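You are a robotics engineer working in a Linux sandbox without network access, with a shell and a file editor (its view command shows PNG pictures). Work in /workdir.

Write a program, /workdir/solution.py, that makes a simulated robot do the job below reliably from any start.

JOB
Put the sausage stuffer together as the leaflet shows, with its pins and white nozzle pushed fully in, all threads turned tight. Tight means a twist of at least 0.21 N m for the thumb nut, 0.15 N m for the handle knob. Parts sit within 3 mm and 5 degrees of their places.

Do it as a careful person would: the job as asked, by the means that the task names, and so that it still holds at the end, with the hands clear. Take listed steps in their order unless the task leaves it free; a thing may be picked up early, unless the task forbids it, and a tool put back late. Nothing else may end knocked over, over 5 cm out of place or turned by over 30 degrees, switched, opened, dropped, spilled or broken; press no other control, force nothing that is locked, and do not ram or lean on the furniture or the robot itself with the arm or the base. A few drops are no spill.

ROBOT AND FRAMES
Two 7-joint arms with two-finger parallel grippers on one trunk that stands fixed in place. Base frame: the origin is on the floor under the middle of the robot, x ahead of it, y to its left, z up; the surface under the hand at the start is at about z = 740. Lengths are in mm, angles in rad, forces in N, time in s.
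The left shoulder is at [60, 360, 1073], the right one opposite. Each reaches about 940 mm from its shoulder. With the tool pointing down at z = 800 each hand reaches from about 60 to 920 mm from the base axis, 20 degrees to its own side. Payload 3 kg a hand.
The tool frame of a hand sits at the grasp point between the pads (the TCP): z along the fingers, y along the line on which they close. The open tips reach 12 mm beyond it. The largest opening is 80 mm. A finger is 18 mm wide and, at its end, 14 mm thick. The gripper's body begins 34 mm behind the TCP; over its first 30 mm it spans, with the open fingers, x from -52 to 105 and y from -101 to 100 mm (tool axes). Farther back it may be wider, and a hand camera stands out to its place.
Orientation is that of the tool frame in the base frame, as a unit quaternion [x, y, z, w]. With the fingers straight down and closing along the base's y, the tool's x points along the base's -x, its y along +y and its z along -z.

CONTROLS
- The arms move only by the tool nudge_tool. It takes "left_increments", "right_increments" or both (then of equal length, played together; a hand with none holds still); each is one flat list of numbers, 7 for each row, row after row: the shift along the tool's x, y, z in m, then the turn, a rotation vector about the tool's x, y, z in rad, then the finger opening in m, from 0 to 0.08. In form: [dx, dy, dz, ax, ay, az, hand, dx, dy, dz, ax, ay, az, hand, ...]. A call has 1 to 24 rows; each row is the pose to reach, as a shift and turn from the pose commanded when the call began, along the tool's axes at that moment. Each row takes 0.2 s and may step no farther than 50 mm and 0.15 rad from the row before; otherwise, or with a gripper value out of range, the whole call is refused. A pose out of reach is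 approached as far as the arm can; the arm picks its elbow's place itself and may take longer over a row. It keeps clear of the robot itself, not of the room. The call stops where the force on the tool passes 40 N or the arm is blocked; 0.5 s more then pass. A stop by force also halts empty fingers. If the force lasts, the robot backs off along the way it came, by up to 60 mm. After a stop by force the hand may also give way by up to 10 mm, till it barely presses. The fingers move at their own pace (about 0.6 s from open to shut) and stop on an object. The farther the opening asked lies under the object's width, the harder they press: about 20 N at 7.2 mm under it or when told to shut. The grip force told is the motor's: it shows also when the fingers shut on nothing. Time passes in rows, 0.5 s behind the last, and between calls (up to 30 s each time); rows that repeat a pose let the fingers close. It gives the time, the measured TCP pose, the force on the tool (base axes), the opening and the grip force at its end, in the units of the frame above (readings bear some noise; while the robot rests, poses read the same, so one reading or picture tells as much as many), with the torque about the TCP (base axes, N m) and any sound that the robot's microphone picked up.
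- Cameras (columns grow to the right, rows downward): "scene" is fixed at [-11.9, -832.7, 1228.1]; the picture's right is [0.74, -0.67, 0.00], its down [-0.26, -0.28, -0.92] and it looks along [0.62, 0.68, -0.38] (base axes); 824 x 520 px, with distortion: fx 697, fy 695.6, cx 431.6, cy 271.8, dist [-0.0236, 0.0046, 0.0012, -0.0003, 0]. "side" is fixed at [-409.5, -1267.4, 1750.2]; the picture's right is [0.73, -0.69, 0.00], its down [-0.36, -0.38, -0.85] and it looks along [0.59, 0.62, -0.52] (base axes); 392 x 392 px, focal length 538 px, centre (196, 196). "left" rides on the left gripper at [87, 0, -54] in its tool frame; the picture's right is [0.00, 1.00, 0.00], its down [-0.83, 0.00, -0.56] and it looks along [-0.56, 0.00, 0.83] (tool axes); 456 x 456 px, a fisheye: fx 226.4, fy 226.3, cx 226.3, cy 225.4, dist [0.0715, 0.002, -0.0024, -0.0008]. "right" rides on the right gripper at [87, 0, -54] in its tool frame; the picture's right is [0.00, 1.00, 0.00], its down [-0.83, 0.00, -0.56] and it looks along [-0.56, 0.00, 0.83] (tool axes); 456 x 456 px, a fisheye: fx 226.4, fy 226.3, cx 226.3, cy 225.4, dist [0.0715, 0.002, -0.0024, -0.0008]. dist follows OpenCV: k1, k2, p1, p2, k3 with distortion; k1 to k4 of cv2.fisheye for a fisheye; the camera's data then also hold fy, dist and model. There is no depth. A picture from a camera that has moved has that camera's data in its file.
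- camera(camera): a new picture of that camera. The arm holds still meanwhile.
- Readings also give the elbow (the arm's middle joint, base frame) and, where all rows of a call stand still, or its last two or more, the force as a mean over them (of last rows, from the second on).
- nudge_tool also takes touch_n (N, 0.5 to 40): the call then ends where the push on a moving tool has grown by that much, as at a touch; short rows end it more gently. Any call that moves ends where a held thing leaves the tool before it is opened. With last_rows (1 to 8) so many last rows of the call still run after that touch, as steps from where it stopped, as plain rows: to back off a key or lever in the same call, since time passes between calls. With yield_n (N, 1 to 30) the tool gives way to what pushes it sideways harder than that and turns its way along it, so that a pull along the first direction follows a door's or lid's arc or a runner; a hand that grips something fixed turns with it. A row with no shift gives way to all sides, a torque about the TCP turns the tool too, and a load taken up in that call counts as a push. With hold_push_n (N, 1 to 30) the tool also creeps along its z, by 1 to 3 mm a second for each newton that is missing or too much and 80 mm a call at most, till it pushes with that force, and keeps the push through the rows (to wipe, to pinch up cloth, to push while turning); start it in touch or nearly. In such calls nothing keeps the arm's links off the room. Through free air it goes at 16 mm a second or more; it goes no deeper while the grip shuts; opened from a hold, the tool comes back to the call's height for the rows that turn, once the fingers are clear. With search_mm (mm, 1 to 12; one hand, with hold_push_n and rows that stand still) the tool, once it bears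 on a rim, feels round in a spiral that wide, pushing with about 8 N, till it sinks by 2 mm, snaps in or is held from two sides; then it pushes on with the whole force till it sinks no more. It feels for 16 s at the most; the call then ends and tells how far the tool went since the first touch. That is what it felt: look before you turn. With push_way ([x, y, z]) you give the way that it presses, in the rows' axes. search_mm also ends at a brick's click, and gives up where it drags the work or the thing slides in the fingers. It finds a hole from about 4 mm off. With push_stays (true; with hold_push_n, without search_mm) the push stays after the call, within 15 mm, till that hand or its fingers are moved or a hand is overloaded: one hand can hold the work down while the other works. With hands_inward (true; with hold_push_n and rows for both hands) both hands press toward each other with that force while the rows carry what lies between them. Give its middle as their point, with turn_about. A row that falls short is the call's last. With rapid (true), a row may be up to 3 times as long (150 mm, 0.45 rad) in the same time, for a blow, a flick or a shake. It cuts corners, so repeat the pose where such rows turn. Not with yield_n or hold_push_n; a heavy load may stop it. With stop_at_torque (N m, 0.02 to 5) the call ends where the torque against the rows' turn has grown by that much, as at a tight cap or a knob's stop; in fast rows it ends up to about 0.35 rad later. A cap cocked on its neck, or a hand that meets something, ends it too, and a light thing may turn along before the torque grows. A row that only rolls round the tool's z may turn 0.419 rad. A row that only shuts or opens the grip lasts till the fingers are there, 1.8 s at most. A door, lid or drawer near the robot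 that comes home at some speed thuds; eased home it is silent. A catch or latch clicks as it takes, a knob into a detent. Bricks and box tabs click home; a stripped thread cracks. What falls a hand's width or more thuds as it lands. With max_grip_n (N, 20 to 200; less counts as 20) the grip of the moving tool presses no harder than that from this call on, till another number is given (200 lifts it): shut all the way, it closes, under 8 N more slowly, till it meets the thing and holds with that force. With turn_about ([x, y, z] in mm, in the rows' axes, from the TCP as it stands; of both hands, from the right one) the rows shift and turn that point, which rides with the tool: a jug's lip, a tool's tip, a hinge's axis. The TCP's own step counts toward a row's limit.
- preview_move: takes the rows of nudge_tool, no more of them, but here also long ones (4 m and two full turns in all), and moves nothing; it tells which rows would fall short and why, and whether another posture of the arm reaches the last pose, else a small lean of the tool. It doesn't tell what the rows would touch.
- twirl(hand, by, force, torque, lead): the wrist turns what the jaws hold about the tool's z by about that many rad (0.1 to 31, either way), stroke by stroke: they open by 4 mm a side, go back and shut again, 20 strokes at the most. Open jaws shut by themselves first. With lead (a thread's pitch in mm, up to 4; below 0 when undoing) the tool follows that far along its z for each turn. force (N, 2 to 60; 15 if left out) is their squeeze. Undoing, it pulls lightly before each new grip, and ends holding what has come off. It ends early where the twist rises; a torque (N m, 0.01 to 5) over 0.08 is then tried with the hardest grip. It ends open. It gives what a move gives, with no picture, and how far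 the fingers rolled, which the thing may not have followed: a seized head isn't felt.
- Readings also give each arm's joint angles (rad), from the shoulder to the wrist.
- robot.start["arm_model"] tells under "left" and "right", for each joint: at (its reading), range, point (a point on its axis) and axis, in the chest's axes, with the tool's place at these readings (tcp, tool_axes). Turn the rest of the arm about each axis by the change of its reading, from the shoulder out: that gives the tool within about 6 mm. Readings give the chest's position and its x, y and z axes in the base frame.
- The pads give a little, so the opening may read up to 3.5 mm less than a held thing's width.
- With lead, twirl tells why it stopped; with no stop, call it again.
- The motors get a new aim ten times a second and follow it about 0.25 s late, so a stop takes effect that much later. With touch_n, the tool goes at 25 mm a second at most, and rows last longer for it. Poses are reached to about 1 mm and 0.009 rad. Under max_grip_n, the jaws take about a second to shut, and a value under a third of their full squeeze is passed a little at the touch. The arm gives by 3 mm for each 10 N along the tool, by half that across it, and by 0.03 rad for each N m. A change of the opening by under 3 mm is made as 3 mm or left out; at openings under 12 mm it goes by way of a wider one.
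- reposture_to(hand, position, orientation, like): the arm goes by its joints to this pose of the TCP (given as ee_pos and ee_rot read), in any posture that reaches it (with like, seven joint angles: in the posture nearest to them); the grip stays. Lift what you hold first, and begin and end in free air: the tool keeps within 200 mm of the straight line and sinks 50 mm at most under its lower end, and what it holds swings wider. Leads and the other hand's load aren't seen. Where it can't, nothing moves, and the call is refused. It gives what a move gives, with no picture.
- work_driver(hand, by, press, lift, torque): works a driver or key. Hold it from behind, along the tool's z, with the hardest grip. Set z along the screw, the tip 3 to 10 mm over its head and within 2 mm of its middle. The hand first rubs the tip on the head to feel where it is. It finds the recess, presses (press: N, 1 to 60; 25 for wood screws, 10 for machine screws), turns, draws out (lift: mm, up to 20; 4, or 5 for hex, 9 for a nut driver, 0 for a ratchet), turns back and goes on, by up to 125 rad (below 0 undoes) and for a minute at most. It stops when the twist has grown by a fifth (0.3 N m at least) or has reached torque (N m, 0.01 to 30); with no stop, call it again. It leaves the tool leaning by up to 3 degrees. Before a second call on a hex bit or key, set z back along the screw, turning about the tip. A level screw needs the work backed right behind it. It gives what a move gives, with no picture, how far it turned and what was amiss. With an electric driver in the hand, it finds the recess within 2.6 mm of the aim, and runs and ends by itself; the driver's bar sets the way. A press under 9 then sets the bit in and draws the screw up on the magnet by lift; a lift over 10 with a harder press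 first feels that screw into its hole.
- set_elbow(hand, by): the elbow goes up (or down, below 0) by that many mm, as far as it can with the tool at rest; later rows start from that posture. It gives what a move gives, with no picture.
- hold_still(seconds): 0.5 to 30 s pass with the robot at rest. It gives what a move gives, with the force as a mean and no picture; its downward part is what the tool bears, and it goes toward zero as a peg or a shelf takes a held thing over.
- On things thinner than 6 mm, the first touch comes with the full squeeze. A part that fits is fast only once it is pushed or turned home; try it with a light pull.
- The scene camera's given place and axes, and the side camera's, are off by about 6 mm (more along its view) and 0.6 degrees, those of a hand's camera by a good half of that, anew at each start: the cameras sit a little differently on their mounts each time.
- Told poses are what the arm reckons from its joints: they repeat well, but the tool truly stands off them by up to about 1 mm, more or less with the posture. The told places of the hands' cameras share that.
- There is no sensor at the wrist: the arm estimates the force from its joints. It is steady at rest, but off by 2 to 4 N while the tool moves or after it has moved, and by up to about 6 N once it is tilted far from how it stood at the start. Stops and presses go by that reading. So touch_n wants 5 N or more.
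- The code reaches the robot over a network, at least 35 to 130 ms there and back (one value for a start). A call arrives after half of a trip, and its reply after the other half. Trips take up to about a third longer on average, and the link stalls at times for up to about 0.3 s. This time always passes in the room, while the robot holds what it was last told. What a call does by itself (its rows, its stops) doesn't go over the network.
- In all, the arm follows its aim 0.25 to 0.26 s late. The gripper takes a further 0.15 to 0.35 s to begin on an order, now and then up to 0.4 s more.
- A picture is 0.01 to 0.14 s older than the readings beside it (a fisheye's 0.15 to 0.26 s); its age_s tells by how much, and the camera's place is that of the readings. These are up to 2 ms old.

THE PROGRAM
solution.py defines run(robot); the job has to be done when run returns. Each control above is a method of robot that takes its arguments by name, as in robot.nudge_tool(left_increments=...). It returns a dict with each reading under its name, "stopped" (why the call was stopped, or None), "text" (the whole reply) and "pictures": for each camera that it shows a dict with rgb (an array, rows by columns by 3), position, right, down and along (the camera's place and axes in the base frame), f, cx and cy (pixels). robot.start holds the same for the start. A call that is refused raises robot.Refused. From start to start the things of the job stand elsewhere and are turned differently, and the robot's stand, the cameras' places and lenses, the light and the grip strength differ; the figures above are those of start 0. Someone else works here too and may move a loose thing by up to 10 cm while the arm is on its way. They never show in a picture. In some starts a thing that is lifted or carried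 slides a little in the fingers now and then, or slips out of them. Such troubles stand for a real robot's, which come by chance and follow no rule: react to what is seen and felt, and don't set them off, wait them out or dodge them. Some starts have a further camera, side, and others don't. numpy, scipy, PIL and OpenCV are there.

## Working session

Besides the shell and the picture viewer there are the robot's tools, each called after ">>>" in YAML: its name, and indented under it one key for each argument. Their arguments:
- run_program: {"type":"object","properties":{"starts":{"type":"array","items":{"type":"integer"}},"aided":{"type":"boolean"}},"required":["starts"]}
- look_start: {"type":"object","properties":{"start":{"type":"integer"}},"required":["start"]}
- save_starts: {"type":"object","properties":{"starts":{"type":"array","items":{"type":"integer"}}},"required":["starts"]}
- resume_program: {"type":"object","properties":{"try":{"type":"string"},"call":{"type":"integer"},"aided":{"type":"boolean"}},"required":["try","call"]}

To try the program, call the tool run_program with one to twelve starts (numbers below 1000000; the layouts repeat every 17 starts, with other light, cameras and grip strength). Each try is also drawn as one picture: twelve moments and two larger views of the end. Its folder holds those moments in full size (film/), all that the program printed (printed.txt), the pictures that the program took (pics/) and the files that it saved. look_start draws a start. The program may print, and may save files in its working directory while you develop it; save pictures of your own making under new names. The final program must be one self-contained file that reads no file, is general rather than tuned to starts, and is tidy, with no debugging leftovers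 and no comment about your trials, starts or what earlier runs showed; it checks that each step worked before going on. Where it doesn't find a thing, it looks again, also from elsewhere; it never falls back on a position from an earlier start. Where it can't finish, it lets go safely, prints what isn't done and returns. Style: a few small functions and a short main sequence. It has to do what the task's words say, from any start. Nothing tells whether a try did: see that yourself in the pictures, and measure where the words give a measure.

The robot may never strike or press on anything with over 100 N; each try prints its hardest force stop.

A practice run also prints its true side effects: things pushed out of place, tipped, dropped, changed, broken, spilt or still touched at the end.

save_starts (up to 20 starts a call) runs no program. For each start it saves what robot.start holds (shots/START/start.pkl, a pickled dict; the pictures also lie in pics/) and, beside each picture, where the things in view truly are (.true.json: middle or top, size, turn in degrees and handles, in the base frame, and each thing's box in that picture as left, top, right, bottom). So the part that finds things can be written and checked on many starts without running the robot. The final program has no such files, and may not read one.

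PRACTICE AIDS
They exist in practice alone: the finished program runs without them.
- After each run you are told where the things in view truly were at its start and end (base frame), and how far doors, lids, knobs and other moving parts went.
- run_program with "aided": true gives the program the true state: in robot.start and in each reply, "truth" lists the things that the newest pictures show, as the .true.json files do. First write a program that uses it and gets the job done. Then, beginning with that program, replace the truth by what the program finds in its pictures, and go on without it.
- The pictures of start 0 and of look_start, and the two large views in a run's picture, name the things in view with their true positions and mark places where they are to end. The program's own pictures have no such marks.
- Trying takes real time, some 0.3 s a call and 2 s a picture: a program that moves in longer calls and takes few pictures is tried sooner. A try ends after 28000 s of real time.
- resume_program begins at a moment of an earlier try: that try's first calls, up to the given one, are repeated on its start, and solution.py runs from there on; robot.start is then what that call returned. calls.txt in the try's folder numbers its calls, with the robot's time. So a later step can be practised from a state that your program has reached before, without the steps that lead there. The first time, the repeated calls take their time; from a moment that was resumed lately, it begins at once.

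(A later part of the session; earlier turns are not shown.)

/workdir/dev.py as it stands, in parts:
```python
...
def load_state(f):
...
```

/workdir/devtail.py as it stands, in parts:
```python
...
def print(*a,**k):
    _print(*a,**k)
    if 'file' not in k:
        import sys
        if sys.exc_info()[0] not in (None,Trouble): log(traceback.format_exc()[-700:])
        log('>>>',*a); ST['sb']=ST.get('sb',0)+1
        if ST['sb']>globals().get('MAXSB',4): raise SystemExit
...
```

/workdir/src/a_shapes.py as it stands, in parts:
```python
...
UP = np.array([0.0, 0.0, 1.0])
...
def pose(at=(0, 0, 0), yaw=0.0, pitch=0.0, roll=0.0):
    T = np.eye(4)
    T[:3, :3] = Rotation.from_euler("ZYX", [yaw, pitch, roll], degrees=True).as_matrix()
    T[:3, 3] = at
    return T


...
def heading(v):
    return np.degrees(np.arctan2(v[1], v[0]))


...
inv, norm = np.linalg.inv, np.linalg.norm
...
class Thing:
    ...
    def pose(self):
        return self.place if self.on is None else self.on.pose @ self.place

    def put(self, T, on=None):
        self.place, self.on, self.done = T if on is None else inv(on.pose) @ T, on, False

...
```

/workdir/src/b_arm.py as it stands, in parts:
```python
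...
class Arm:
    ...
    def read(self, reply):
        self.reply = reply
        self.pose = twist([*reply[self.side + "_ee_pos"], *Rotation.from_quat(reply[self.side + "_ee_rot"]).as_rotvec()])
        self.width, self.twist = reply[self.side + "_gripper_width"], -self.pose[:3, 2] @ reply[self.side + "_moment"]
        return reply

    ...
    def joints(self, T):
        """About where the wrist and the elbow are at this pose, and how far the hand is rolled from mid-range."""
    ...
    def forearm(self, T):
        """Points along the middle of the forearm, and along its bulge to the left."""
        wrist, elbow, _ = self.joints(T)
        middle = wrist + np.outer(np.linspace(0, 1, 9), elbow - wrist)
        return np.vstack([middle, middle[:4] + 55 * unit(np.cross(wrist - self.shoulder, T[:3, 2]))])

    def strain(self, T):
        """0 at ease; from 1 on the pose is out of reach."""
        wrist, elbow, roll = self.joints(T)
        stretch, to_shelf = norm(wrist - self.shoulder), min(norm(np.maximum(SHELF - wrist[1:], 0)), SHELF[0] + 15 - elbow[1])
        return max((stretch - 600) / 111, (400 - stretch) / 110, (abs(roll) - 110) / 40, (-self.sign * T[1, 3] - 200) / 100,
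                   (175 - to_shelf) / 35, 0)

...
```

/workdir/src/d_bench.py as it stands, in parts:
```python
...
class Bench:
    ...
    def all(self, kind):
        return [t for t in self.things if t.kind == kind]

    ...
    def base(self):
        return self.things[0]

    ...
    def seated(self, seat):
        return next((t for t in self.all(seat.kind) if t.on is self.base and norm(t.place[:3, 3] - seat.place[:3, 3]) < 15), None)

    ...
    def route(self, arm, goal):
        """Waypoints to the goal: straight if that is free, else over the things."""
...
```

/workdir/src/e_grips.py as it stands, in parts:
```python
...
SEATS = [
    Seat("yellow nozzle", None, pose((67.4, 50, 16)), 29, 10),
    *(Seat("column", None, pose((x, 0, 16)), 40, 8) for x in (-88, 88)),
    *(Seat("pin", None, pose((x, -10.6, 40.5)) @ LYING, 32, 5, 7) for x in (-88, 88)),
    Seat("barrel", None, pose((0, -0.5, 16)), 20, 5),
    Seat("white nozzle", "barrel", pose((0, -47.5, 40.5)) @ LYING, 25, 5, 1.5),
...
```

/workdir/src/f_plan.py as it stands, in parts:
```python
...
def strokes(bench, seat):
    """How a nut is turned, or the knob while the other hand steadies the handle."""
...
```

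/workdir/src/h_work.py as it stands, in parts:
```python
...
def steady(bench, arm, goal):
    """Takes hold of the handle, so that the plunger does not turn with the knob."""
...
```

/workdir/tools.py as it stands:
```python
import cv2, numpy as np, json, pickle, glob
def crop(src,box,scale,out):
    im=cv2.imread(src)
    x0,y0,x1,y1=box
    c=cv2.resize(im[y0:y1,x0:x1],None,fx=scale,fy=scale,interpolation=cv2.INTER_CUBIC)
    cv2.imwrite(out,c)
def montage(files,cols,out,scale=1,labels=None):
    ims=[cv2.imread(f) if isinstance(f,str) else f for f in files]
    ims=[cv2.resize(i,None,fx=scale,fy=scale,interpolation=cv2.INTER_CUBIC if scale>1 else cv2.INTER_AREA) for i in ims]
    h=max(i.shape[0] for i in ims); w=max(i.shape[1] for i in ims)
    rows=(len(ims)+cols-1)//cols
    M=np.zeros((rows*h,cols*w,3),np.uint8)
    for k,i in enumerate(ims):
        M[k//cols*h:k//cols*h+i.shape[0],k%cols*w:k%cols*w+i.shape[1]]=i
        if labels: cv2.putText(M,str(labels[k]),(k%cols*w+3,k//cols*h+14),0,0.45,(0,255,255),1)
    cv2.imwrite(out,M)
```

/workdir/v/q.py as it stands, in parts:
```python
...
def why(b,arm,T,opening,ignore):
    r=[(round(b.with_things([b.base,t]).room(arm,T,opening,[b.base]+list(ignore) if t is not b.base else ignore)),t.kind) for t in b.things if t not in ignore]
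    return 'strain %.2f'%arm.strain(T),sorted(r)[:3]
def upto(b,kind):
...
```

```bash
cd /workdir; cat devtail.py build.py dev.py sim.py lg.sh
```

```text
# development wrapper: logs, overlays, resume
import pickle,time,traceback,os
exec(open('/workdir/layouts.py').read())
exec('def overlay'+open('/workdir/dev.py').read().split('def overlay')[1].split("exec(open")[0])
np.set_printoptions(precision=1,suppress=True,linewidth=250,floatmode='fixed')
LOG=open('log.txt','w'); ST={'n':0,'truth':[],'t0':time.time(),'clock':0}
def log(*a): print(ST['n'],*a,file=LOG,flush=True)
def xyz(T): return np.r_[T[:3,3],np.degrees(untwist(T)[3:])]
class Counting:
    def __init__(s,r): s.r=r; s.start=r.start; s.Refused=r.Refused
    def __getattr__(s,k):
        f=getattr(s.r,k)
        def g(**kw):
            ST['c']=ST.get('c',0)+1
            if ST['c']>globals().get('MAXCALLS',2000) or time.time()-ST.setdefault('t1',time.time())>globals().get('MAXT',6000): log('WATCHDOG'); raise SystemExit
            r=f(**kw); ST['n']+=1; ST['clock']=r.get('clock',ST['clock'])
            if r.get('left_elbow') is not None and r['left_elbow'][1]>ST.get('el',400): ST['el']=r['left_elbow'][1]+10; log('   ELBOW',r['left_elbow'],r['left_ee_pos'])
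            if r.get('truth'): ST['truth']=r['truth']; ST['all']=ST.get('all',[])+(r['truth'] if k=='camera' else [])
            L=[l for l in r['text'].split('\n') if l and not any(l.startswith(p) for p in('left_','right_','chest','clock','truth'))]
            t=' | '.join(L)
            if k=='twirl':
                if r['stopped']: log('   twirl',r['stopped'][:90])
            elif (r.get('stopped') and 'as much as was asked' not in t) or any(w in t for w in('sound','heard','short','reach','thud')): log('   !!',k,t[:260])
            return r
        return g
def true_err(t,TR=None):
    c=apply(t.pose,t.model.middle); o=[u for u in TR or ST['truth'] if NAMES.get(u['name'])==t.kind]
    if not o: return ''
    u=min(o,key=lambda u:norm(c-u['centre'])); return 'true-est %s yaw %s tilt %s'%(np.round(u['centre']-c),u['yaw'],u['tilt'])
def snap(b,v,show,name): cv2.imwrite(f"o{ST['n']:04d}_{name.replace(' ','_')}.jpg",overlay(v,show,b.things,size=640,full=True))
def q(b,V,t): a=agreement(V,t,b.things); return 'agr %.2f/%d col %.2f'%(*a,colouring(V,t,b.things)[0])
def wrap_(name,after=None,before=None):
    f=globals()[name]
    def g(*a,**k):
        x=before(*a,**k) if before else None; r=None
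        try: r=f(*a,**k); return r
        finally:
            if after:
                try: after(x,r,*a,**k)
                except Exception as e: log('   (log error)',name,repr(e))
    globals()[name]=g
def _nm(x,m,b,seat):
    if isinstance(m,Drag): log('PLAN drag',m.thing.kind,m.arm.side,m.shift[:2],'cost %.0f'%m.cost)
    elif m: log('PLAN',m.part.kind,'SEAT' if m.seat else 'to %s'%m.put.place[:2,3].round(),m.pick.arm.side,'from',m.part.pose[:2,3].round(),'grip',(GRIPS[m.part.kind]+SPARE_GRIPS.get(m.part.kind,[])).index(m.pick.grip),'cost %.0f'%m.cost,'t %.0f/%.0f'%(ST['clock'],time.time()-ST['t0']))
wrap_('next_move',_nm)
wrap_('locate',lambda p,r,b,v,t,hi:(log('  locate',t.kind,xyz(inv(p)@t.pose)[[0,1,2,5]],q(b,[v],t),true_err(t)),snap(b,v,[u for u in b.things if u.rides(t)],'loc'+t.kind)),lambda b,v,t,hi:(save(b,v,'l'),t.pose)[1])
wrap_('locate_held',lambda p,r,b,v,t:(log('  held'+(' SLID %s'%xyz(t.gripped@inv(p)) if t.gripped is not p else ''),xyz(t.place@inv(t.gripped)),q(b,[v],t),true_err(t)),snap(b,v,[t],'held'+t.kind)),lambda b,v,t:(setattr(t,'place',t.gripped),save(b,v,'h'),t.gripped)[2])
def _ls(p,r,b,v,loose,*a):
    G=[t for t in b.things if t.rides(b.base)]; s,c=np.array([agreement([v],t,b.things) for t in G]).T
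    log('  stuffer',xyz(inv(p)@b.base.pose)[[0,1,2,5]],'agr %.2f/%d'%(s@c/max(c.sum(),1),c.sum()),*['%s %s %s'%(t.kind,xyz(inv(t.ideal)@t.place),q(b,[v],t)) for t in loose])
    snap(b,v,G+b.load(v.arm),'stuffer')
wrap_('locate_stuffer',_ls,lambda b,*a:b.base.pose)
def rel_truth(b,kinds):
    B=[u for u in ST['truth'] if u['name']=='stuffer base']
    if not B: return
    P=pose((*B[0]['centre'][:2],740),B[0]['yaw'])@pose((0,4,0))
    log('  TRUE',*['%s %s y%d t%d z%s;'%(NAMES[u['name']],apply(inv(P),u['centre']),wrap(u['yaw']-B[0]['yaw']),u['tilt'],u['foot_top_z'][0]-740) for u in ST['truth'] if NAMES.get(u['name']) in kinds and norm(apply(inv(P),u['centre'])[:2])<135])
wrap_('misplacement',lambda x,r,b,v,t:rel_truth(b,{t.kind,'barrel'} if t.kind in('white nozzle','plunger') else {t.kind}),lambda b,v,t:save(b,v,'m'))
def _survey(x,r,b):
    log('SURVEY done t %.0f/%.0f'%(ST['clock'],time.time()-ST['t0']),*[np.r_[a.mount[:3],np.degrees(a.mount[3:])] for a in b.arms])
    pickle.dump([dict(side=v.arm.side,tool=v.tool,opening=v.opening,pic=v.lens,tag='survey') for v in ST['tour']],open(f"views{ST['n']}.pkl",'wb')); save(b)
def _tour(x,r,b,d): ST['tour']=ST['tour']+r
wrap_('tour',_tour)
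wrap_('survey',_survey,lambda b:ST.update(tour=[],all=[]))
wrap_('search',lambda p,r,b,t,V,lost,th:(not r or len(V)>8 or b.edge) and log('  search',t.kind,r,t.pose[:3,3],'up %.2f'%t.pose[2,2],q(b,V,t),true_err(t,ST['all'])))
wrap_('take',lambda x,r,b,t,h:log('  take',r,'width',h.arm.width))
wrap_('holds_twist',lambda x,r,a,s,sw,tq:log('  twist',r,'need %.2f'%tq,ST['tq']),lambda *a:ST.update(tq=[]))
_mv=Arm.move
def mv(s,*a,**k): _mv(s,*a,**k); ST.get('tq',[]).append((round(float(s.twist),2),s.width))
Arm.move=mv
_feel=Arm.feel
def feel(s,goal,way,force=7):
    r=_feel(s,goal,way,force); log('  feel left %.1f'%r,'touch' if s.reply['stopped'] else 'free','F',np.array(s.reply[s.side+'_force'])); return r
Arm.feel=feel
_unw=Arm.unwind
def unw(s): log('  unwind',s.side); _unw(s)
Arm.unwind=unw
def save(b,v=None,name='s'):
    idx=lambda o: None if o is None else (o.side if isinstance(o,Arm) else b.things.index(o))
    pickle.dump(dict(**({'view':dict(side=v.arm.side,tool=v.tool,opening=v.opening,pic=v.lens),'truth':ST['truth']} if v else {'truth':ST.get('all',[])[-200:]}),handled=idx(b.handled),done=[t.done for t in b.things],n=ST['n'],k=ST.get('k',0),edge=b.edge,model=b.robot.start['arm_model'],things=[(t.kind,t.place,idx(t.on),t.ideal) for t in b.things],arms=[(a.mount,a.opening) for a in b.arms],wood=[a.wood for a in b.arms]),open(f"{name}{ST['n']}.pkl",'wb'))
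def restore(b,s):
    b.things=[Thing(k,p) for k,p,_,_ in s['things']]; b.edge=s['edge']
    for t,(_,_,o,i) in zip(b.things,s['things']): t.ideal=i; t.on=None if o is None else (b.things[o] if isinstance(o,int) else b.arms[o=='left'])
    for a,(m,o),w in zip(b.arms,s['arms'],s.get('wood') or pickle.load(open(os.path.dirname(RESUME)+'/wood.pkl','rb'))): a.mount,a.opening,a.wood=m,o,w
    for seat in SEATS[:s['k']]:
        if b.seated(seat): b.seated(seat).done=True
    b.handled=None if s.get('handled') is None else b.things[s['handled']]
_fill=fill
def fill(b,seat):
    k=[s is seat for s in SEATS].index(True)
    ST['k']=k; log('STEP',k,seat.kind); save(b)
    if k>=globals().get('STOP',99): raise SystemExit
    _fill(b,seat)
_print=print
def print(*a,**k):
    _print(*a,**k)
    if 'file' not in k:
        import sys
        if sys.exc_info()[0] not in (None,Trouble): log(traceback.format_exc()[-700:])
        log('>>>',*a); ST['sb']=ST.get('sb',0)+1
        if ST['sb']>globals().get('MAXSB',4): raise SystemExit
_run=run
def run(robot):
    global let_go,survey
    R=Counting(robot)
    R.start.setdefault('arm_model',pickle.load(open('/workdir/shots/0/start.pkl','rb'))['arm_model'])
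    if globals().get('RESUME'):
        s=pickle.load(open(RESUME,'rb')); ST['n']=s['n']; ST['skip']=s['k']; R.start.setdefault('arm_model',s['model'])
        init=Bench.__init__
        def new(b,r): init(b,r); restore(b,s)
        Bench.__init__=new; lg,sv=let_go,survey
        def first(b): global let_go,survey; let_go,survey=lg,sv
        let_go,survey=(lambda b:None),first
    try: globals().get('experiment',_run)(R)
    except SystemExit: log('EXIT')
    except Exception: log(traceback.format_exc()); _print('CRASH',traceback.format_exc()[-300:])
    import resource; log('END t %.0f/%.0f cpu %.0f mem %d'%(ST['clock'],time.time()-ST['t0'],time.process_time(),resource.getrusage(0).ru_maxrss/1000))
# python build.py            -> final solution.py
# python build.py dev [X=..] -> with the development wrapper; e.g. STOP=3 RESUME='"path"' EXP=file
import glob,sys
s=''.join(open(f).read() for f in sorted(glob.glob('/workdir/src/[a-z]_*.py')))
if len(sys.argv)>1:
    s+='\n'+''.join(a+'\n' for a in sys.argv[2:] if not a.startswith('EXP='))+open('/workdir/devtail.py').read()+''.join(open(a[4:]).read() for a in sys.argv[2:] if a.startswith('EXP='))
compile(s,'solution.py','exec'); open('/workdir/solution.py','w').write(s); print(len(s.split('\n')),'lines')
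import glob,os
for _f in sorted(glob.glob('/workdir/src/[a-z]_*.py')): exec(compile(open(_f).read(),_f,'exec'))
import pickle
from tools import montage
class FakeArm:
    def __init__(s,side): s.side=side; s.mount=np.zeros(6)
def load_views(f):
    D=pickle.load(open(f,'rb')); A={k:FakeArm(k) for k in('left','right')}; V=[]
    for d in D:
        a=A[d['side']]; a.pose=np.eye(4); a.pose[:3,:3]=d['R']; a.pose[:3,3]=d['p']; a.width=d.get('open',80); V.append(View(a,d['pic']))
    return D,A,V
def overlay(v,show,things=None,size=500,gain=1.3,full=False,pad=10):
    things=show if things is None else things
    px=[v.project(apply(t.pose,visible_outline(v,t,things)[0])) for t in show]
    px=np.vstack(px+[np.zeros((0,2))])
    if full or len(px)==0: lo,hi=np.zeros(2),np.full(2,456.)
    else: lo=px.min(0)-pad; hi=px.max(0)+pad
    s=size/(hi-lo).max()
    M=np.array([[s,0,-lo[0]*s],[0,s,-lo[1]*s]])
    im=cv2.warpAffine(v.rgb,M,tuple(((hi-lo)*s).astype(int)),flags=cv2.INTER_CUBIC)
    im=(255*np.clip(im/255,0,1)**(1/gain)).astype(np.uint8)[...,::-1].copy()
    for q in (px-lo)*s: cv2.circle(im,(int(q[0]*4),int(q[1]*4)),3,(255,255,0),-1,cv2.LINE_AA,2)
    return im[::-1,::-1].copy()
exec(open('/workdir/layouts.py').read())
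np.set_printoptions(precision=2,suppress=True,linewidth=200)
def load_run(k,run='037'):
    D=pickle.load(open(f'/workdir/runs/{run}_start{k}/views.pkl','rb')); A={s:FakeArm(s) for s in('left','right')}; V=[]
    for d in D:
        a=A[d['side']]; a.pose=d['tool']; a.width=d['opening']; V.append(View(a,d['pic'])); V[-1].tag=d['tag']
    return A,V,things_from(truth_list(k))
def xyz(T): return np.r_[T[:3,3],np.degrees(untwist(T)[3:])]
def load_cal(k):
    A,V,T=load_run(k); m,TT=pickle.load(open(f'/workdir/v/m{k}.pkl','rb'))
    for s in A: A[s].mount=m[s]
    return A,V,[Thing(*t) for t in TT]
def topview(b,title='',s=0.5):
    im=np.full((int(850*s),int(1250*s),3),255,np.uint8)
    px=lambda p:(int((500-p[1])*s),int((1150-p[0])*s))
    for x in range(300,1151,100): cv2.line(im,px((x,500)),px((x,-750)),(230,230,230)); cv2.putText(im,str(x),px((x,500)),0,.3,(0,0,0))
    for y in range(-700,501,100): cv2.line(im,px((300,y)),px((1150,y)),(230,230,230)); cv2.putText(im,str(y),px((305,y)),0,.3,(0,0,0))
    for t in b.things:
        for _,sh in t.model.solids:
            P=apply(t.pose@sh.frame,sh.edges(None,7)[0]); cv2.polylines(im,[cv2.convexHull(np.array([px(p) for p in P],np.int32))],True,(0,0,200) if t.kind in('base','leaflet','holder') else (150,0,0),1)
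        if not t.on: cv2.putText(im,t.kind[:4],px(t.pose[:3,3]+[-12,10,0]),0,.35,(0,100,0))
    cv2.putText(im,title,(40,15),0,.5,(0,0,0)); return im
class FR: pass
def load_state(f):
    s=pickle.load(open(f,'rb')); r=FR(); r.start=pickle.load(open('/workdir/shots/0/start.pkl','rb')); b=Bench(r)
    b.things=[Thing(k,p) for k,p,_,_ in s['things']]; b.edge=s['edge']
    for t,(_,_,o,i) in zip(b.things,s['things']): t.ideal=i; t.on=None if o is None else (b.things[o] if isinstance(o,int) else b.arms[o=='left'])
    for a,(m,o) in zip(b.arms,s['arms']): a.mount,a.opening=m,o
    b.truth=s.get('truth'); b.handled=None if s.get('handled') is None else b.things[s['handled']]
    w=os.path.dirname(f)+'/wood.pkl'
    for a,w in zip(b.arms,s.get('wood') or (pickle.load(open(w,'rb')) if os.path.exists(w) else [])): a.wood=w
    if 'view' in s:
        d=s['view']; a=b.arms[d['side']=='left']; a.pose,a.width=d['tool'],d['opening']; b.view=View(a,d['pic'])
    return b
def view_at(b,run,call,width):
    d=glob.glob(f'/workdir/runs/{run}_*')[0]; calls=[l.split() for l in open(d+'/calls.txt')]
    n=sum(c[3]=='camera' for c in calls[:call]); f=[f for f in sorted(glob.glob(d+'/pics/*.png'),key=lambda f:int(f.split('/')[-1].split('_')[0])) if '/000_' not in f][n-1]
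    pic=json.load(open(f[:-3]+'json')); pic['rgb']=cv2.imread(f)[...,::-1]; a=b.arms['left' in f]; a.width=width
    D=[x for x in pickle.load(open(sorted(glob.glob(d+'/views*.pkl'))[0],'rb')) if x['side']==a.side][0]; a.pose=D['tool']; K=inv(View(a,D['pic']).told)@D['tool']
    a.pose=View(a,pic).told@K; return View(a,pic)

def views_of(b,f):
    V=[]
    for d in pickle.load(open(f,'rb')):
        a=b.arms[d['side']=='left']; a.pose,a.width=d['tool'],d['opening']; V.append(View(a,d['pic']))
    return V
def first(d,p): return min(glob.glob(f'{d}/{p}[0-9]*.pkl'),key=lambda f:int(f.split('/')[-1][len(p):-4]))
exec(open('/workdir/dev.py').read())
import time,sys
class FR: pass
def bench_for(k):
    f=sorted(glob.glob(f'/workdir/states/{k}.pkl'))
    if f: return load_state(f[0])
    r=FR(); r.start=pickle.load(open(f'/workdir/shots/{k%17}/start.pkl','rb'))
    f=sorted(glob.glob(f'/workdir/runs/*_start{k%17+17}/truth.pkl'))
    b=Bench(r); b.things=things_from(pickle.load(open(f[0],'rb'))['truth'] if f else truth_list(k))
    if not b.all('leaflet'): b.things.append(Thing('leaflet',pose((max(b.all('base')[0].pose[0,3]+250,900),-150,740),-90)))
    b.things.sort(key=lambda t:t.kind!='base'); b.edge=min(apply(t.pose,t.model.cloud)[:,0].min() for t in b.things); return b

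if __name__=='__main__':
  for k in map(int,sys.argv[1:]):
    b=bench_for(k); t0=time.time()
    s=f'{k} base {b.base.pose[:2,3].round()} {heading(b.base.pose[:,0]):.0f}: '
    try:
      for seat in SEATS:
        for n in range(12):
            m=next_move(b,seat)
            if isinstance(m,Drag):
                s+='DRAG %s %s '%(m.thing.kind,m.shift[:2].round()); s+='(o%d c%.0f) '%(m.opening,m.cost); m.thing.put(shifted(m.thing.pose,m.shift)); continue
            s+='%s%s:%s%.0f '%('' if m.seat else '>',m.part.kind[:4],m.pick.arm.side[0],m.cost)
            m.part.put(m.put.place,b.base if m.seat else None)
            if m.seat: break
        else: raise Trouble('loop')
        if seat.torque: q=strokes(b,seat); s+='(%s%d) '%(q.arm.side[0],q.sweep)
    except Trouble as e: s+='TROUBLE %s %s'%(seat.kind,e)
    print(s,'%.0fs'%(time.time()-t0),flush=True)
#!/bin/bash
# lg.sh [run] [from call] : compact log
d=$(ls -d /workdir/runs/${1} /workdir/runs/${1:-*}_* 2>/dev/null | tail -1); echo $d; awk -v n=${2:-0} '$1+0>=n || $1!~/^[0-9]/' $d/log.txt | grep -v "^[0-9]*   stuffer.*[0-9]/[0-9]*$" | sed 's/  */ /g; s/\[ /[/g; s/\.0\([] ]\)/\1/g; s/true-est/e/; s/ yaw [-0-9]*//; s/tilt /t/; s/agr //g' | sed -E "s/(left|right) joints allow a turn[^|]*\|?//" | cut -c1-${3:-170} | head -${4:-260}
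```

```bash
cd /workdir; ./lg.sh 058_start31 810 220 50; ./lg.sh 058_start37 750 220 40; ./lg.sh 058_start38 748 220 40; grep -n "!!" runs/058_start36/log.txt | cut -c1-250
```

```text
/workdir/runs/058_start31
813 stuffer [-0.4 0.7 -0.5 -0.5] 0.50/1573 knob [-0.4 0.3 7.4 -0.2 -0.5 -0] 0.51/162 col 0.84
813 TRUE knob [0.3 -1 245] y-53 t0 z233.0;
817 stuffer [1.5 1.1 -1.1 0.1] 0.46/1380 plunger [0.1 -0.3 0.9 -0 -0 0] 0.00/0 col 0.00
818 !! nudge_tool left hand out of reach, approached as far as the arm can: row 11 (row 11: the arm would meet the other arm; short by 12 mm and 0 rad) | 
818 >>> Setback: the left arm stopped: it cannot get there
847 SURVEY done t 1662/2084 [0.1 1.3 1.7 0.3 -0.2 -0] [-3.6 0.7 1.7 0.4 0.3 0]
847 STEP 13 knob
852 stuffer [2.3 1.7 0.5 -0.1] 0.49/1395 plunger [0.1 -0.3 0.9 -0 -0 0] 0.00/0 col 0.00
853 !! nudge_tool left hand out of reach, approached as far as the arm can: row 12 (row 12: the arm would meet the other arm; short by 37 mm and 0.017 rad) | 
853 >>> Setback: the left arm stopped: it cannot get there
882 SURVEY done t 1724/2127 [-0.3 1.2 1.3 0.3 -0.2 -0] [-3.4 1 2.1 0.5 0.2 0.1]
882 STEP 13 knob
887 stuffer [2.8 2 0.2 0.2] 0.48/1399 plunger [0.1 -0.3 0.9 -0 -0 0] 0.00/0 col 0.00
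888 !! nudge_tool left hand out of reach, approached as far as the arm can: row 12 (row 12: the arm would meet the other arm; short by 5 mm and 0 rad) | 
888 >>> Setback: the left arm stopped: it cannot get there
917 SURVEY done t 1786/2170 [-0.2 1.1 1.2 0.3 -0.2 -0] [-3.5 0.8 1.8 0.4 0.2 0]
917 STEP 13 knob
922 stuffer [3.2 2 0.1 0] 0.48/1374 plunger [0.1 -0.3 0.9 -0 -0 0] 0.00/0 col 0.00
923 !! nudge_tool left hand out of reach, approached as far as the arm can: row 13 (row 13: the arm would meet the other arm; short by 13 mm and 0 rad) | 
923 >>> Setback: the left arm stopped: it cannot get there
940 unwind right
953 SURVEY done t 1852/2216 [-0.1 1.1 1.3 0.2 -0.2 -0] [-3.3 0.7 1.6 0.4 0.2 0]
953 STEP 13 knob
958 stuffer [2.4 1.9 -0.2 -0] 0.50/1404 plunger [0.1 -0.3 0.9 -0 -0 0] 0.00/0 col 0.00
959 !! nudge_tool left hand out of reach, approached as far as the arm can: row 11 (row 11: the arm would meet the other arm; short by 26 mm and 0 rad) | 
959 >>> Setback: the left arm stopped: it cannot get there
988 SURVEY done t 1916/2260 [-0.1 1.3 1.3 0.3 -0.2 0] [-3.5 0.6 1.7 0.4 0.2 0.1]
988 STEP 13 knob
993 stuffer [2.4 1.9 0.1 0] 0.49/1398 plunger [0.1 -0.3 0.9 -0 -0 0] 0.00/0 col 0.00
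994 !! nudge_tool left hand out of reach, approached as far as the arm can: row 11 (row 11: the arm would meet the other arm; short by 22 mm and 0 rad) | 
994 >>> Setback: the left arm stopped: it cannot get there
994 EXIT
994 END t 1937/2272 cpu 174 mem 217
/workdir/runs/058_start37
753 feel left 2.5 free F [-1.2 0.6 4.6]
758 stuffer [1.1 1.3 -0.6 -0.1] 0.58/1396 knob [-0.5 0.7 7.2 0.1 -0 -0] 0.54/163 col 0.72
758 TRUE knob [-0.7 0.1 245] y114 t0 z233.0;
762 stuffer [1 -3 -1.4 0] 0.57/1333 plunger [-0.5 0.6 1.6 0 0 -0] 0.00/0 col 0.00
763 !! nudge_tool left hand out of reach, approached as far as the arm can: row 9 (row 9: the arm would meet the other arm; short by 12 mm and 0 rad) | 
763 >>> Setback: the left arm stopped: it cannot get there
765 !! nudge_tool  stops so far: 1, the hardest at 40 N | stopped in row 4 (left hand): the force on the tool passed its limit at 40 N (the readings are from after the stop); the commanded pose is now the measure
765 >>> Setback: the right arm stopped: stopped in row 4 (left hand): the force on the tool passed its limit at 40 N (the readings are from after the stop); the commanded pose is now the measured one
793 SURVEY done t 1582/1979 [-3.6 1.4 2 -0.2 -0.1 0.2] [0.7 0.2 7.3 -0.6 -0.2 0.2]
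793 STEP 13 knob
798 stuffer [-0.2 -3.4 0.4 -0.2] 0.59/1314 plunger [-0.5 0.6 1.6 0 0 -0] 0.00/0 col 0.00
799 !! nudge_tool left hand out of reach, approached as far as the arm can: row 9 (row 9: the arm would meet the other arm; short by 11 mm and 0 rad) |  stops so far: 1, the hardest at 40 N
799 >>> Setback: the left arm stopped: it cannot get there
801 !! nudge_tool  stops so far: 2, the hardest at 40 N | stopped in row 4 (right hand): the force on the tool passed its limit at 40 N (the readings are from after the stop); the commanded pose is now the measur
801 >>> Setback: the right arm stopped: stopped in row 4 (right hand): the force on the tool passed its limit at 40 N (the readings are from after the stop); the commanded pose is now the measured one
829 SURVEY done t 1644/2019 [-3.3 1.3 1.9 -0.2 -0.1 0.2] [0.6 0.3 7.1 -0.6 -0.1 0.2]
829 STEP 13 knob
834 stuffer [0.1 -2.2 0.4 -0.2] 0.56/1287 plunger [-0.5 0.6 1.6 0 0 -0] 0.00/0 col 0.00
835 !! nudge_tool left hand out of reach, approached as far as the arm can: row 9 (row 9: the arm would meet the other arm; short by 9 mm and 0 rad) |  stops so far: 2, the hardest at 40 N
835 >>> Setback: the left arm stopped: it cannot get there
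835 EXIT
835 END t 1662/2029 cpu 158 mem 219
/workdir/runs/058_start38
751 stuffer [1 1.8 0.1 -0.1] 0.55/1402 knob [-0.2 0.6 8.4 -0.1 0 -0] 0.52/163 col 0.69
751 TRUE knob [-0.5 -0.9 245] y-67 t0 z233.0;
755 stuffer [2.1 -3.2 0.2 -0.1] 0.47/1356 plunger [-0.2 -0.4 -0.8 0 0 0] 0.00/0 col 0.00
756 !! nudge_tool left hand out of reach, approached as far as the arm can: row 9 (row 9: the arm would meet the other arm; short by 35 mm and 0.017 rad) | 
756 >>> Setback: the left arm stopped: it cannot get there
785 SURVEY done t 1678/2023 [1.4 1.7 6.4 -0.1 0 -0.1] [-0.3 -0.2 0.5 0.2 0.3 0.2]
785 STEP 13 knob
790 stuffer [1 -3.2 -0.1 -0.2] 0.48/1365 plunger [-0.2 -0.4 -0.8 0 0 0] 0.00/0 col 0.00
791 !! nudge_tool left hand out of reach, approached as far as the arm can: row 9 (row 9: the arm would meet the other arm; short by 34 mm and 0.017 rad) | 
791 >>> Setback: the left arm stopped: it cannot get there
793 !! nudge_tool  stops so far: 1, the hardest at 40 N | stopped in row 3 (right hand): the force on the tool passed its limit at 40 N (the readings are from after the stop); the commanded pose is now the measur
793 >>> Setback: the right arm stopped: stopped in row 3 (right hand): the force on the tool passed its limit at 40 N (the readings are from after the stop); the commanded pose is now the measured one
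821 SURVEY done t 1740/2065 [1.4 1.8 6.4 -0 -0 -0.1] [-0.2 -0.2 0.8 0.2 0.3 0.2]
821 STEP 13 knob
826 stuffer [0.9 -3.3 0.3 -0.1] 0.47/1358 plunger [-0.2 -0.4 -0.8 0 0 0] 0.00/0 col 0.00
827 !! nudge_tool left hand out of reach, approached as far as the arm can: row 9 (row 9: the arm would meet the other arm; short by 34 mm and 0.017 rad) |  stops so far: 1, the hardest at 40 N
827 >>> Setback: the left arm stopped: it cannot get there
827 EXIT
827 END t 1759/2076 cpu 171 mem 218
6:37    !! nudge_tool right joints allow a turn about the tool's z of: [3.316, -3.665] | stops so far: 1, the hardest at 40 N | stopped in row 14 (right hand): the force on the tool passed its limit at 40 N (the readings are from after the stop); the
23:131    !! nudge_tool right joints allow a turn about the tool's z of: [3.491, -3.491] | stops so far: 2, the hardest at 40 N | stopped in row 10 (right hand): the force on the tool passed its limit at 40 N (the readings are from after the stop); t
```

```bash
cd /workdir; export OMP_NUM_THREADS=1; cat > v/k.py <<'E'
exec(open('/workdir/dev.py').read())
for k in (27,28,31,32,34,35,36,37,38):
    fs=sorted(glob.glob(f'runs/058_start{k}/s[0-9]*.pkl'),key=lambda f:int(f.split('/')[-1][1:-4]))
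    b=load_state(fs[-1]); seat=SEATS[-1]
    if not b.seated(seat):
        t=b.all('knob')[0]; t.put(b.base.pose@seat.place,b.base)
    p=strokes(b,seat)
    a,s=p.arm,p.steady[0]
    print(k,fs[-1][-9:],'base',b.base.pose[:2,3],round(heading(b.base.pose[:,0])),p.arm.side,'yaw',round(heading(-p.tool[:3,0])),'sweep',p.sweep,'cost %.1f'%p.cost,'steady yaw',round(heading(p.steady[1][:3,2])),'gap %.0f'%norm(a.forearm(p.tool)[:,None]-s.forearm(p.steady[1]),axis=2).min(),'wrist',s.joints(p.steady[1])[0].round(),'elbow',s.joints(p.steady[1])[1].round(),'strain %.2f'%s.strain(p.steady[1]))
    a.pose=a.home; s.pose=s.home; s.opening=44
    w=b.route(s,p.steady[1]@pose(-45*UP)); print('    ',[ (T[:3,3].round().tolist(),round(np.degrees(np.arccos(-T[2,2])))) for T in w])
E
python v/k.py; sed -n 1,30p runs/058_start36/log.txt | cut -c1-200; ls runs/058_start31 | head -20;  ls runs/058_start31/film
```

```text
27 s1078.pkl base [599.43 -31.3 ] 55 left yaw -80 sweep 90 cost 5.9 steady yaw 55 gap 267 wrist [ 391. -186. 1009.] elbow [ 314. -520. 1202.] strain 0.19
     [([560.0, -570.0, 1100.0], 0), ([558.0, -476.0, 1088.0], 0), ([553.0, -194.0, 1052.0], 0), ([551.0, -101.0, 1040.0], 67), ([551.0, -101.0, 977.0], 67)]
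28 /s758.pkl base [725.3  -39.95] -82 left yaw -37 sweep 90 cost 8.9 steady yaw 98 gap 284 wrist [ 671. -282. 1044.] elbow [ 352. -494. 1133.] strain 0.15
     [([560.0, -570.0, 1100.0], 0), ([595.0, -481.0, 1088.0], 0), ([702.0, -213.0, 1052.0], 0), ([737.0, -124.0, 1040.0], 67), ([737.0, -124.0, 977.0], 67)]
31 /s988.pkl base [ 738.65 -203.3 ] 5 right yaw -175 sweep 45 cost 7.6 steady yaw 5 gap 166 wrist [ 492. -138. 1024.] elbow [ 158.   51. 1111.] strain 0.55
     [([680.0, 330.0, 1250.0], 0), ([675.0, 222.0, 1208.0], 0), ([659.0, -103.0, 1082.0], 0), ([654.0, -211.0, 1040.0], 67), ([654.0, -211.0, 977.0], 67)]
32 /s614.pkl base [716.5  -54.41] -105 left yaw -60 sweep 90 cost 9.4 steady yaw 75 gap 267 wrist [ 572. -262. 1032.] elbow [ 321. -539. 1153.] strain 0.00
     [([560.0, -570.0, 1100.0], 0), ([587.0, -483.0, 1088.0], 0), ([668.0, -223.0, 1052.0], 0), ([695.0, -136.0, 1040.0], 67), ([695.0, -136.0, 977.0], 67)]
34 /s761.pkl base [ 642.1  -148.01] -90 left yaw -45 sweep 90 cost 8.9 steady yaw 90 gap 286 wrist [ 555. -380. 1045.] elbow [ 256. -606. 1163.] strain 0.00
     [([560.0, -570.0, 1100.0], 0), ([577.0, -503.0, 1088.0], 0), ([626.0, -300.0, 1052.0], 0), ([643.0, -233.0, 1040.0], 67), ([643.0, -233.0, 977.0], 67)]
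35 /s759.pkl base [ 643.8  -141.72] -88 left yaw -43 sweep 90 cost 8.5 steady yaw 92 gap 287 wrist [ 564. -376. 1047.] elbow [ 263. -600. 1162.] strain 0.00
     [([560.0, -570.0, 1100.0], 0), ([577.0, -501.0, 1088.0], 0), ([629.0, -295.0, 1052.0], 0), ([647.0, -226.0, 1040.0], 67), ([647.0, -226.0, 977.0], 67)]
36 /s840.pkl base [ 551.01 -113.34] 123 left yaw -12 sweep 90 cost 3.7 steady yaw 123 gap 306 wrist [ 603. -348. 1061.] elbow [ 295. -563. 1175.] strain 0.00
     [([560.0, -570.0, 1100.0], 0), ([567.0, -493.0, 1088.0], 0), ([590.0, -261.0, 1052.0], 0), ([597.0, -184.0, 1040.0], 67), ([597.0, -184.0, 977.0], 67)]
37 /s829.pkl base [650.54 -29.69] -175 right yaw -175 sweep 45 cost 5.2 steady yaw 5 gap 188 wrist [ 403.   36. 1023.] elbow [  38.   48. 1167.] strain 0.31
     [([680.0, 330.0, 1250.0], 0), ([657.0, 257.0, 1208.0], 0), ([589.0, 36.0, 1082.0], 0), ([566.0, -37.0, 1040.0], 67), ([566.0, -37.0, 977.0], 67)]
38 /s821.pkl base [551.12 -17.23] -171 right yaw -171 sweep 45 cost 5.8 steady yaw 9 gap 179 wrist [ 303.   32. 1033.] elbow [ -62.   73. 1172.] strain 0.48
     [([680.0, 330.0, 1250.0], 0), ([638.0, 258.0, 1208.0], 0), ([510.0, 41.0, 1082.0], 0), ([468.0, -31.0, 1040.0], 67), ([468.0, -31.0, 977.0], 67)]
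28 SURVEY done t 38/131 [ 1.5  2.6 -0.7  0.1  0.1  0.1] [ 0.6  0.6 -7.0 -0.0 -0.3  0.0]
28 STEP 0 yellow nozzle
28 PLAN drag base right [-30  90] cost 0
32   locate base [ 0.5 -0.3  0.0  0.1] agr 0.80/1441 col 0.81 true-est [-0.0  0.0  0.0] yaw 125.0 tilt 0
35   feel left 0.4 free F [-0.2 -4.5  1.2]
37    !! nudge_tool right joints allow a turn about the tool's z of: [3.316, -3.665] | stops so far: 1, the hardest at 40 N | stopped in row 14 (right hand): the force on the tool passed its limit at 
65 SURVEY done t 116/205 [ 1.5  2.6 -1.0  0.1  0.1  0.1] [ 0.7  0.7 -6.9 -0.0 -0.3  0.0]
65 PLAN pin to [532.0 125.0] left from [ 435.0 -145.0] grip 2 cost 117 t 116/219
69   locate pin [ 2.3  0.0 -1.2  0.0] agr 0.67/117 col 0.55 true-est [3.0 1.0 0.0] yaw 122.0 tilt 0
72   locate pin [-0.6  0.0 -0.4 -0.0] agr 0.59/133 col 0.70 true-est [3.0 2.0 0.0] yaw 122.0 tilt 0
74   feel left -0.5 free F [-0.3 -1.7  3.4]
76   take True width 17.4
79   held [ 0.3 -0.4  0.8  0.0  0.0 -0.0] agr 0.41/177 col 0.32 true-est [-1.0  4.0  1.0] yaw -150.0 tilt 0
81   feel left 1.5 free F [-1.0 -1.6  5.5]
83 PLAN drag base right [-60  30] cost 0
88   locate base [ 0.9 -0.2  0.0  0.0] agr 0.76/1452 col 0.77 true-est [ 0.0 -0.0  0.0] yaw 125.0 tilt 0
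91   feel left -0.1 free F [-0.9 -1.4  0.7]
121   search base True [ 578.4 -125.4  740.0] up 1.00 agr 0.70/4805 col 0.72 true-est [0.0 1.0 0.0] yaw 125.0 tilt 0
121 SURVEY done t 226/317 [ 1.5  2.7 -0.9  0.1  0.1  0.1] [ 0.5  0.5 -7.5 -0.1 -0.2  0.0]
121 PLAN drag base right [ 0 30] cost 0
126   locate base [ 0.7 -0.0  0.0  0.0] agr 0.78/1426 col 0.79 true-est [0.0 0.0 0.0] yaw 125.0 tilt 0
129   feel left 0.5 free F [-0.3 -0.7  0.3]
131    !! nudge_tool right joints allow a turn about the tool's z of: [3.491, -3.491] | stops so far: 2, the hardest at 40 N | stopped in row 10 (right hand): the force on the tool passed its limit at
159 SURVEY done t 292/361 [ 1.3  2.4 -1.1  0.1  0.1  0.1] [ 0.4  0.7 -6.7 -0.1 -0.3  0.0]
159 PLAN drag base right [-30   0] cost 0
164   locate base [ 0.4 -0.3  0.0 -0.0] agr 0.72/1456 col 0.75 true-est [-0.0  1.0  0.0] yaw 125.0 tilt 0
167   feel left 0.7 free F [ 0.7 -2.5  2.6]
197 SURVEY done t 353/404 [ 1.4  2.4 -0.8  0.1  0.2  0.1] [ 0.6  0.6 -6.8 -0.0 -0.3  0.0]
197 PLAN yellow nozzle SEAT left from [652.0  83.0] grip 0 cost 2 t 353/408
200   locate yellow nozzle [-0.5 -1.7  0.0 -0.0] agr 0.62/185 col 0.74 true-est [ 2.0 -1.0 -0.0] yaw -126.0 tilt 0
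calls.txt
film
film.png
h100.pkl
h103.pkl
h125.pkl
h128.pkl
h131.pkl
h152.pkl
h173.pkl
h176.pkl
h179.pkl
h185.pkl
h208.pkl
h227.pkl
h230.pkl
h233.pkl
h283.pkl
h303.pkl
h306.pkl
00_0s.png
01_67s.png
02_124s.png
03_181s.png
04_289s.png
05_447s.png
06_681s.png
07_882s.png
08_1091s.png
09_1285s.png
10_1589s.png
11_1937s.png
```

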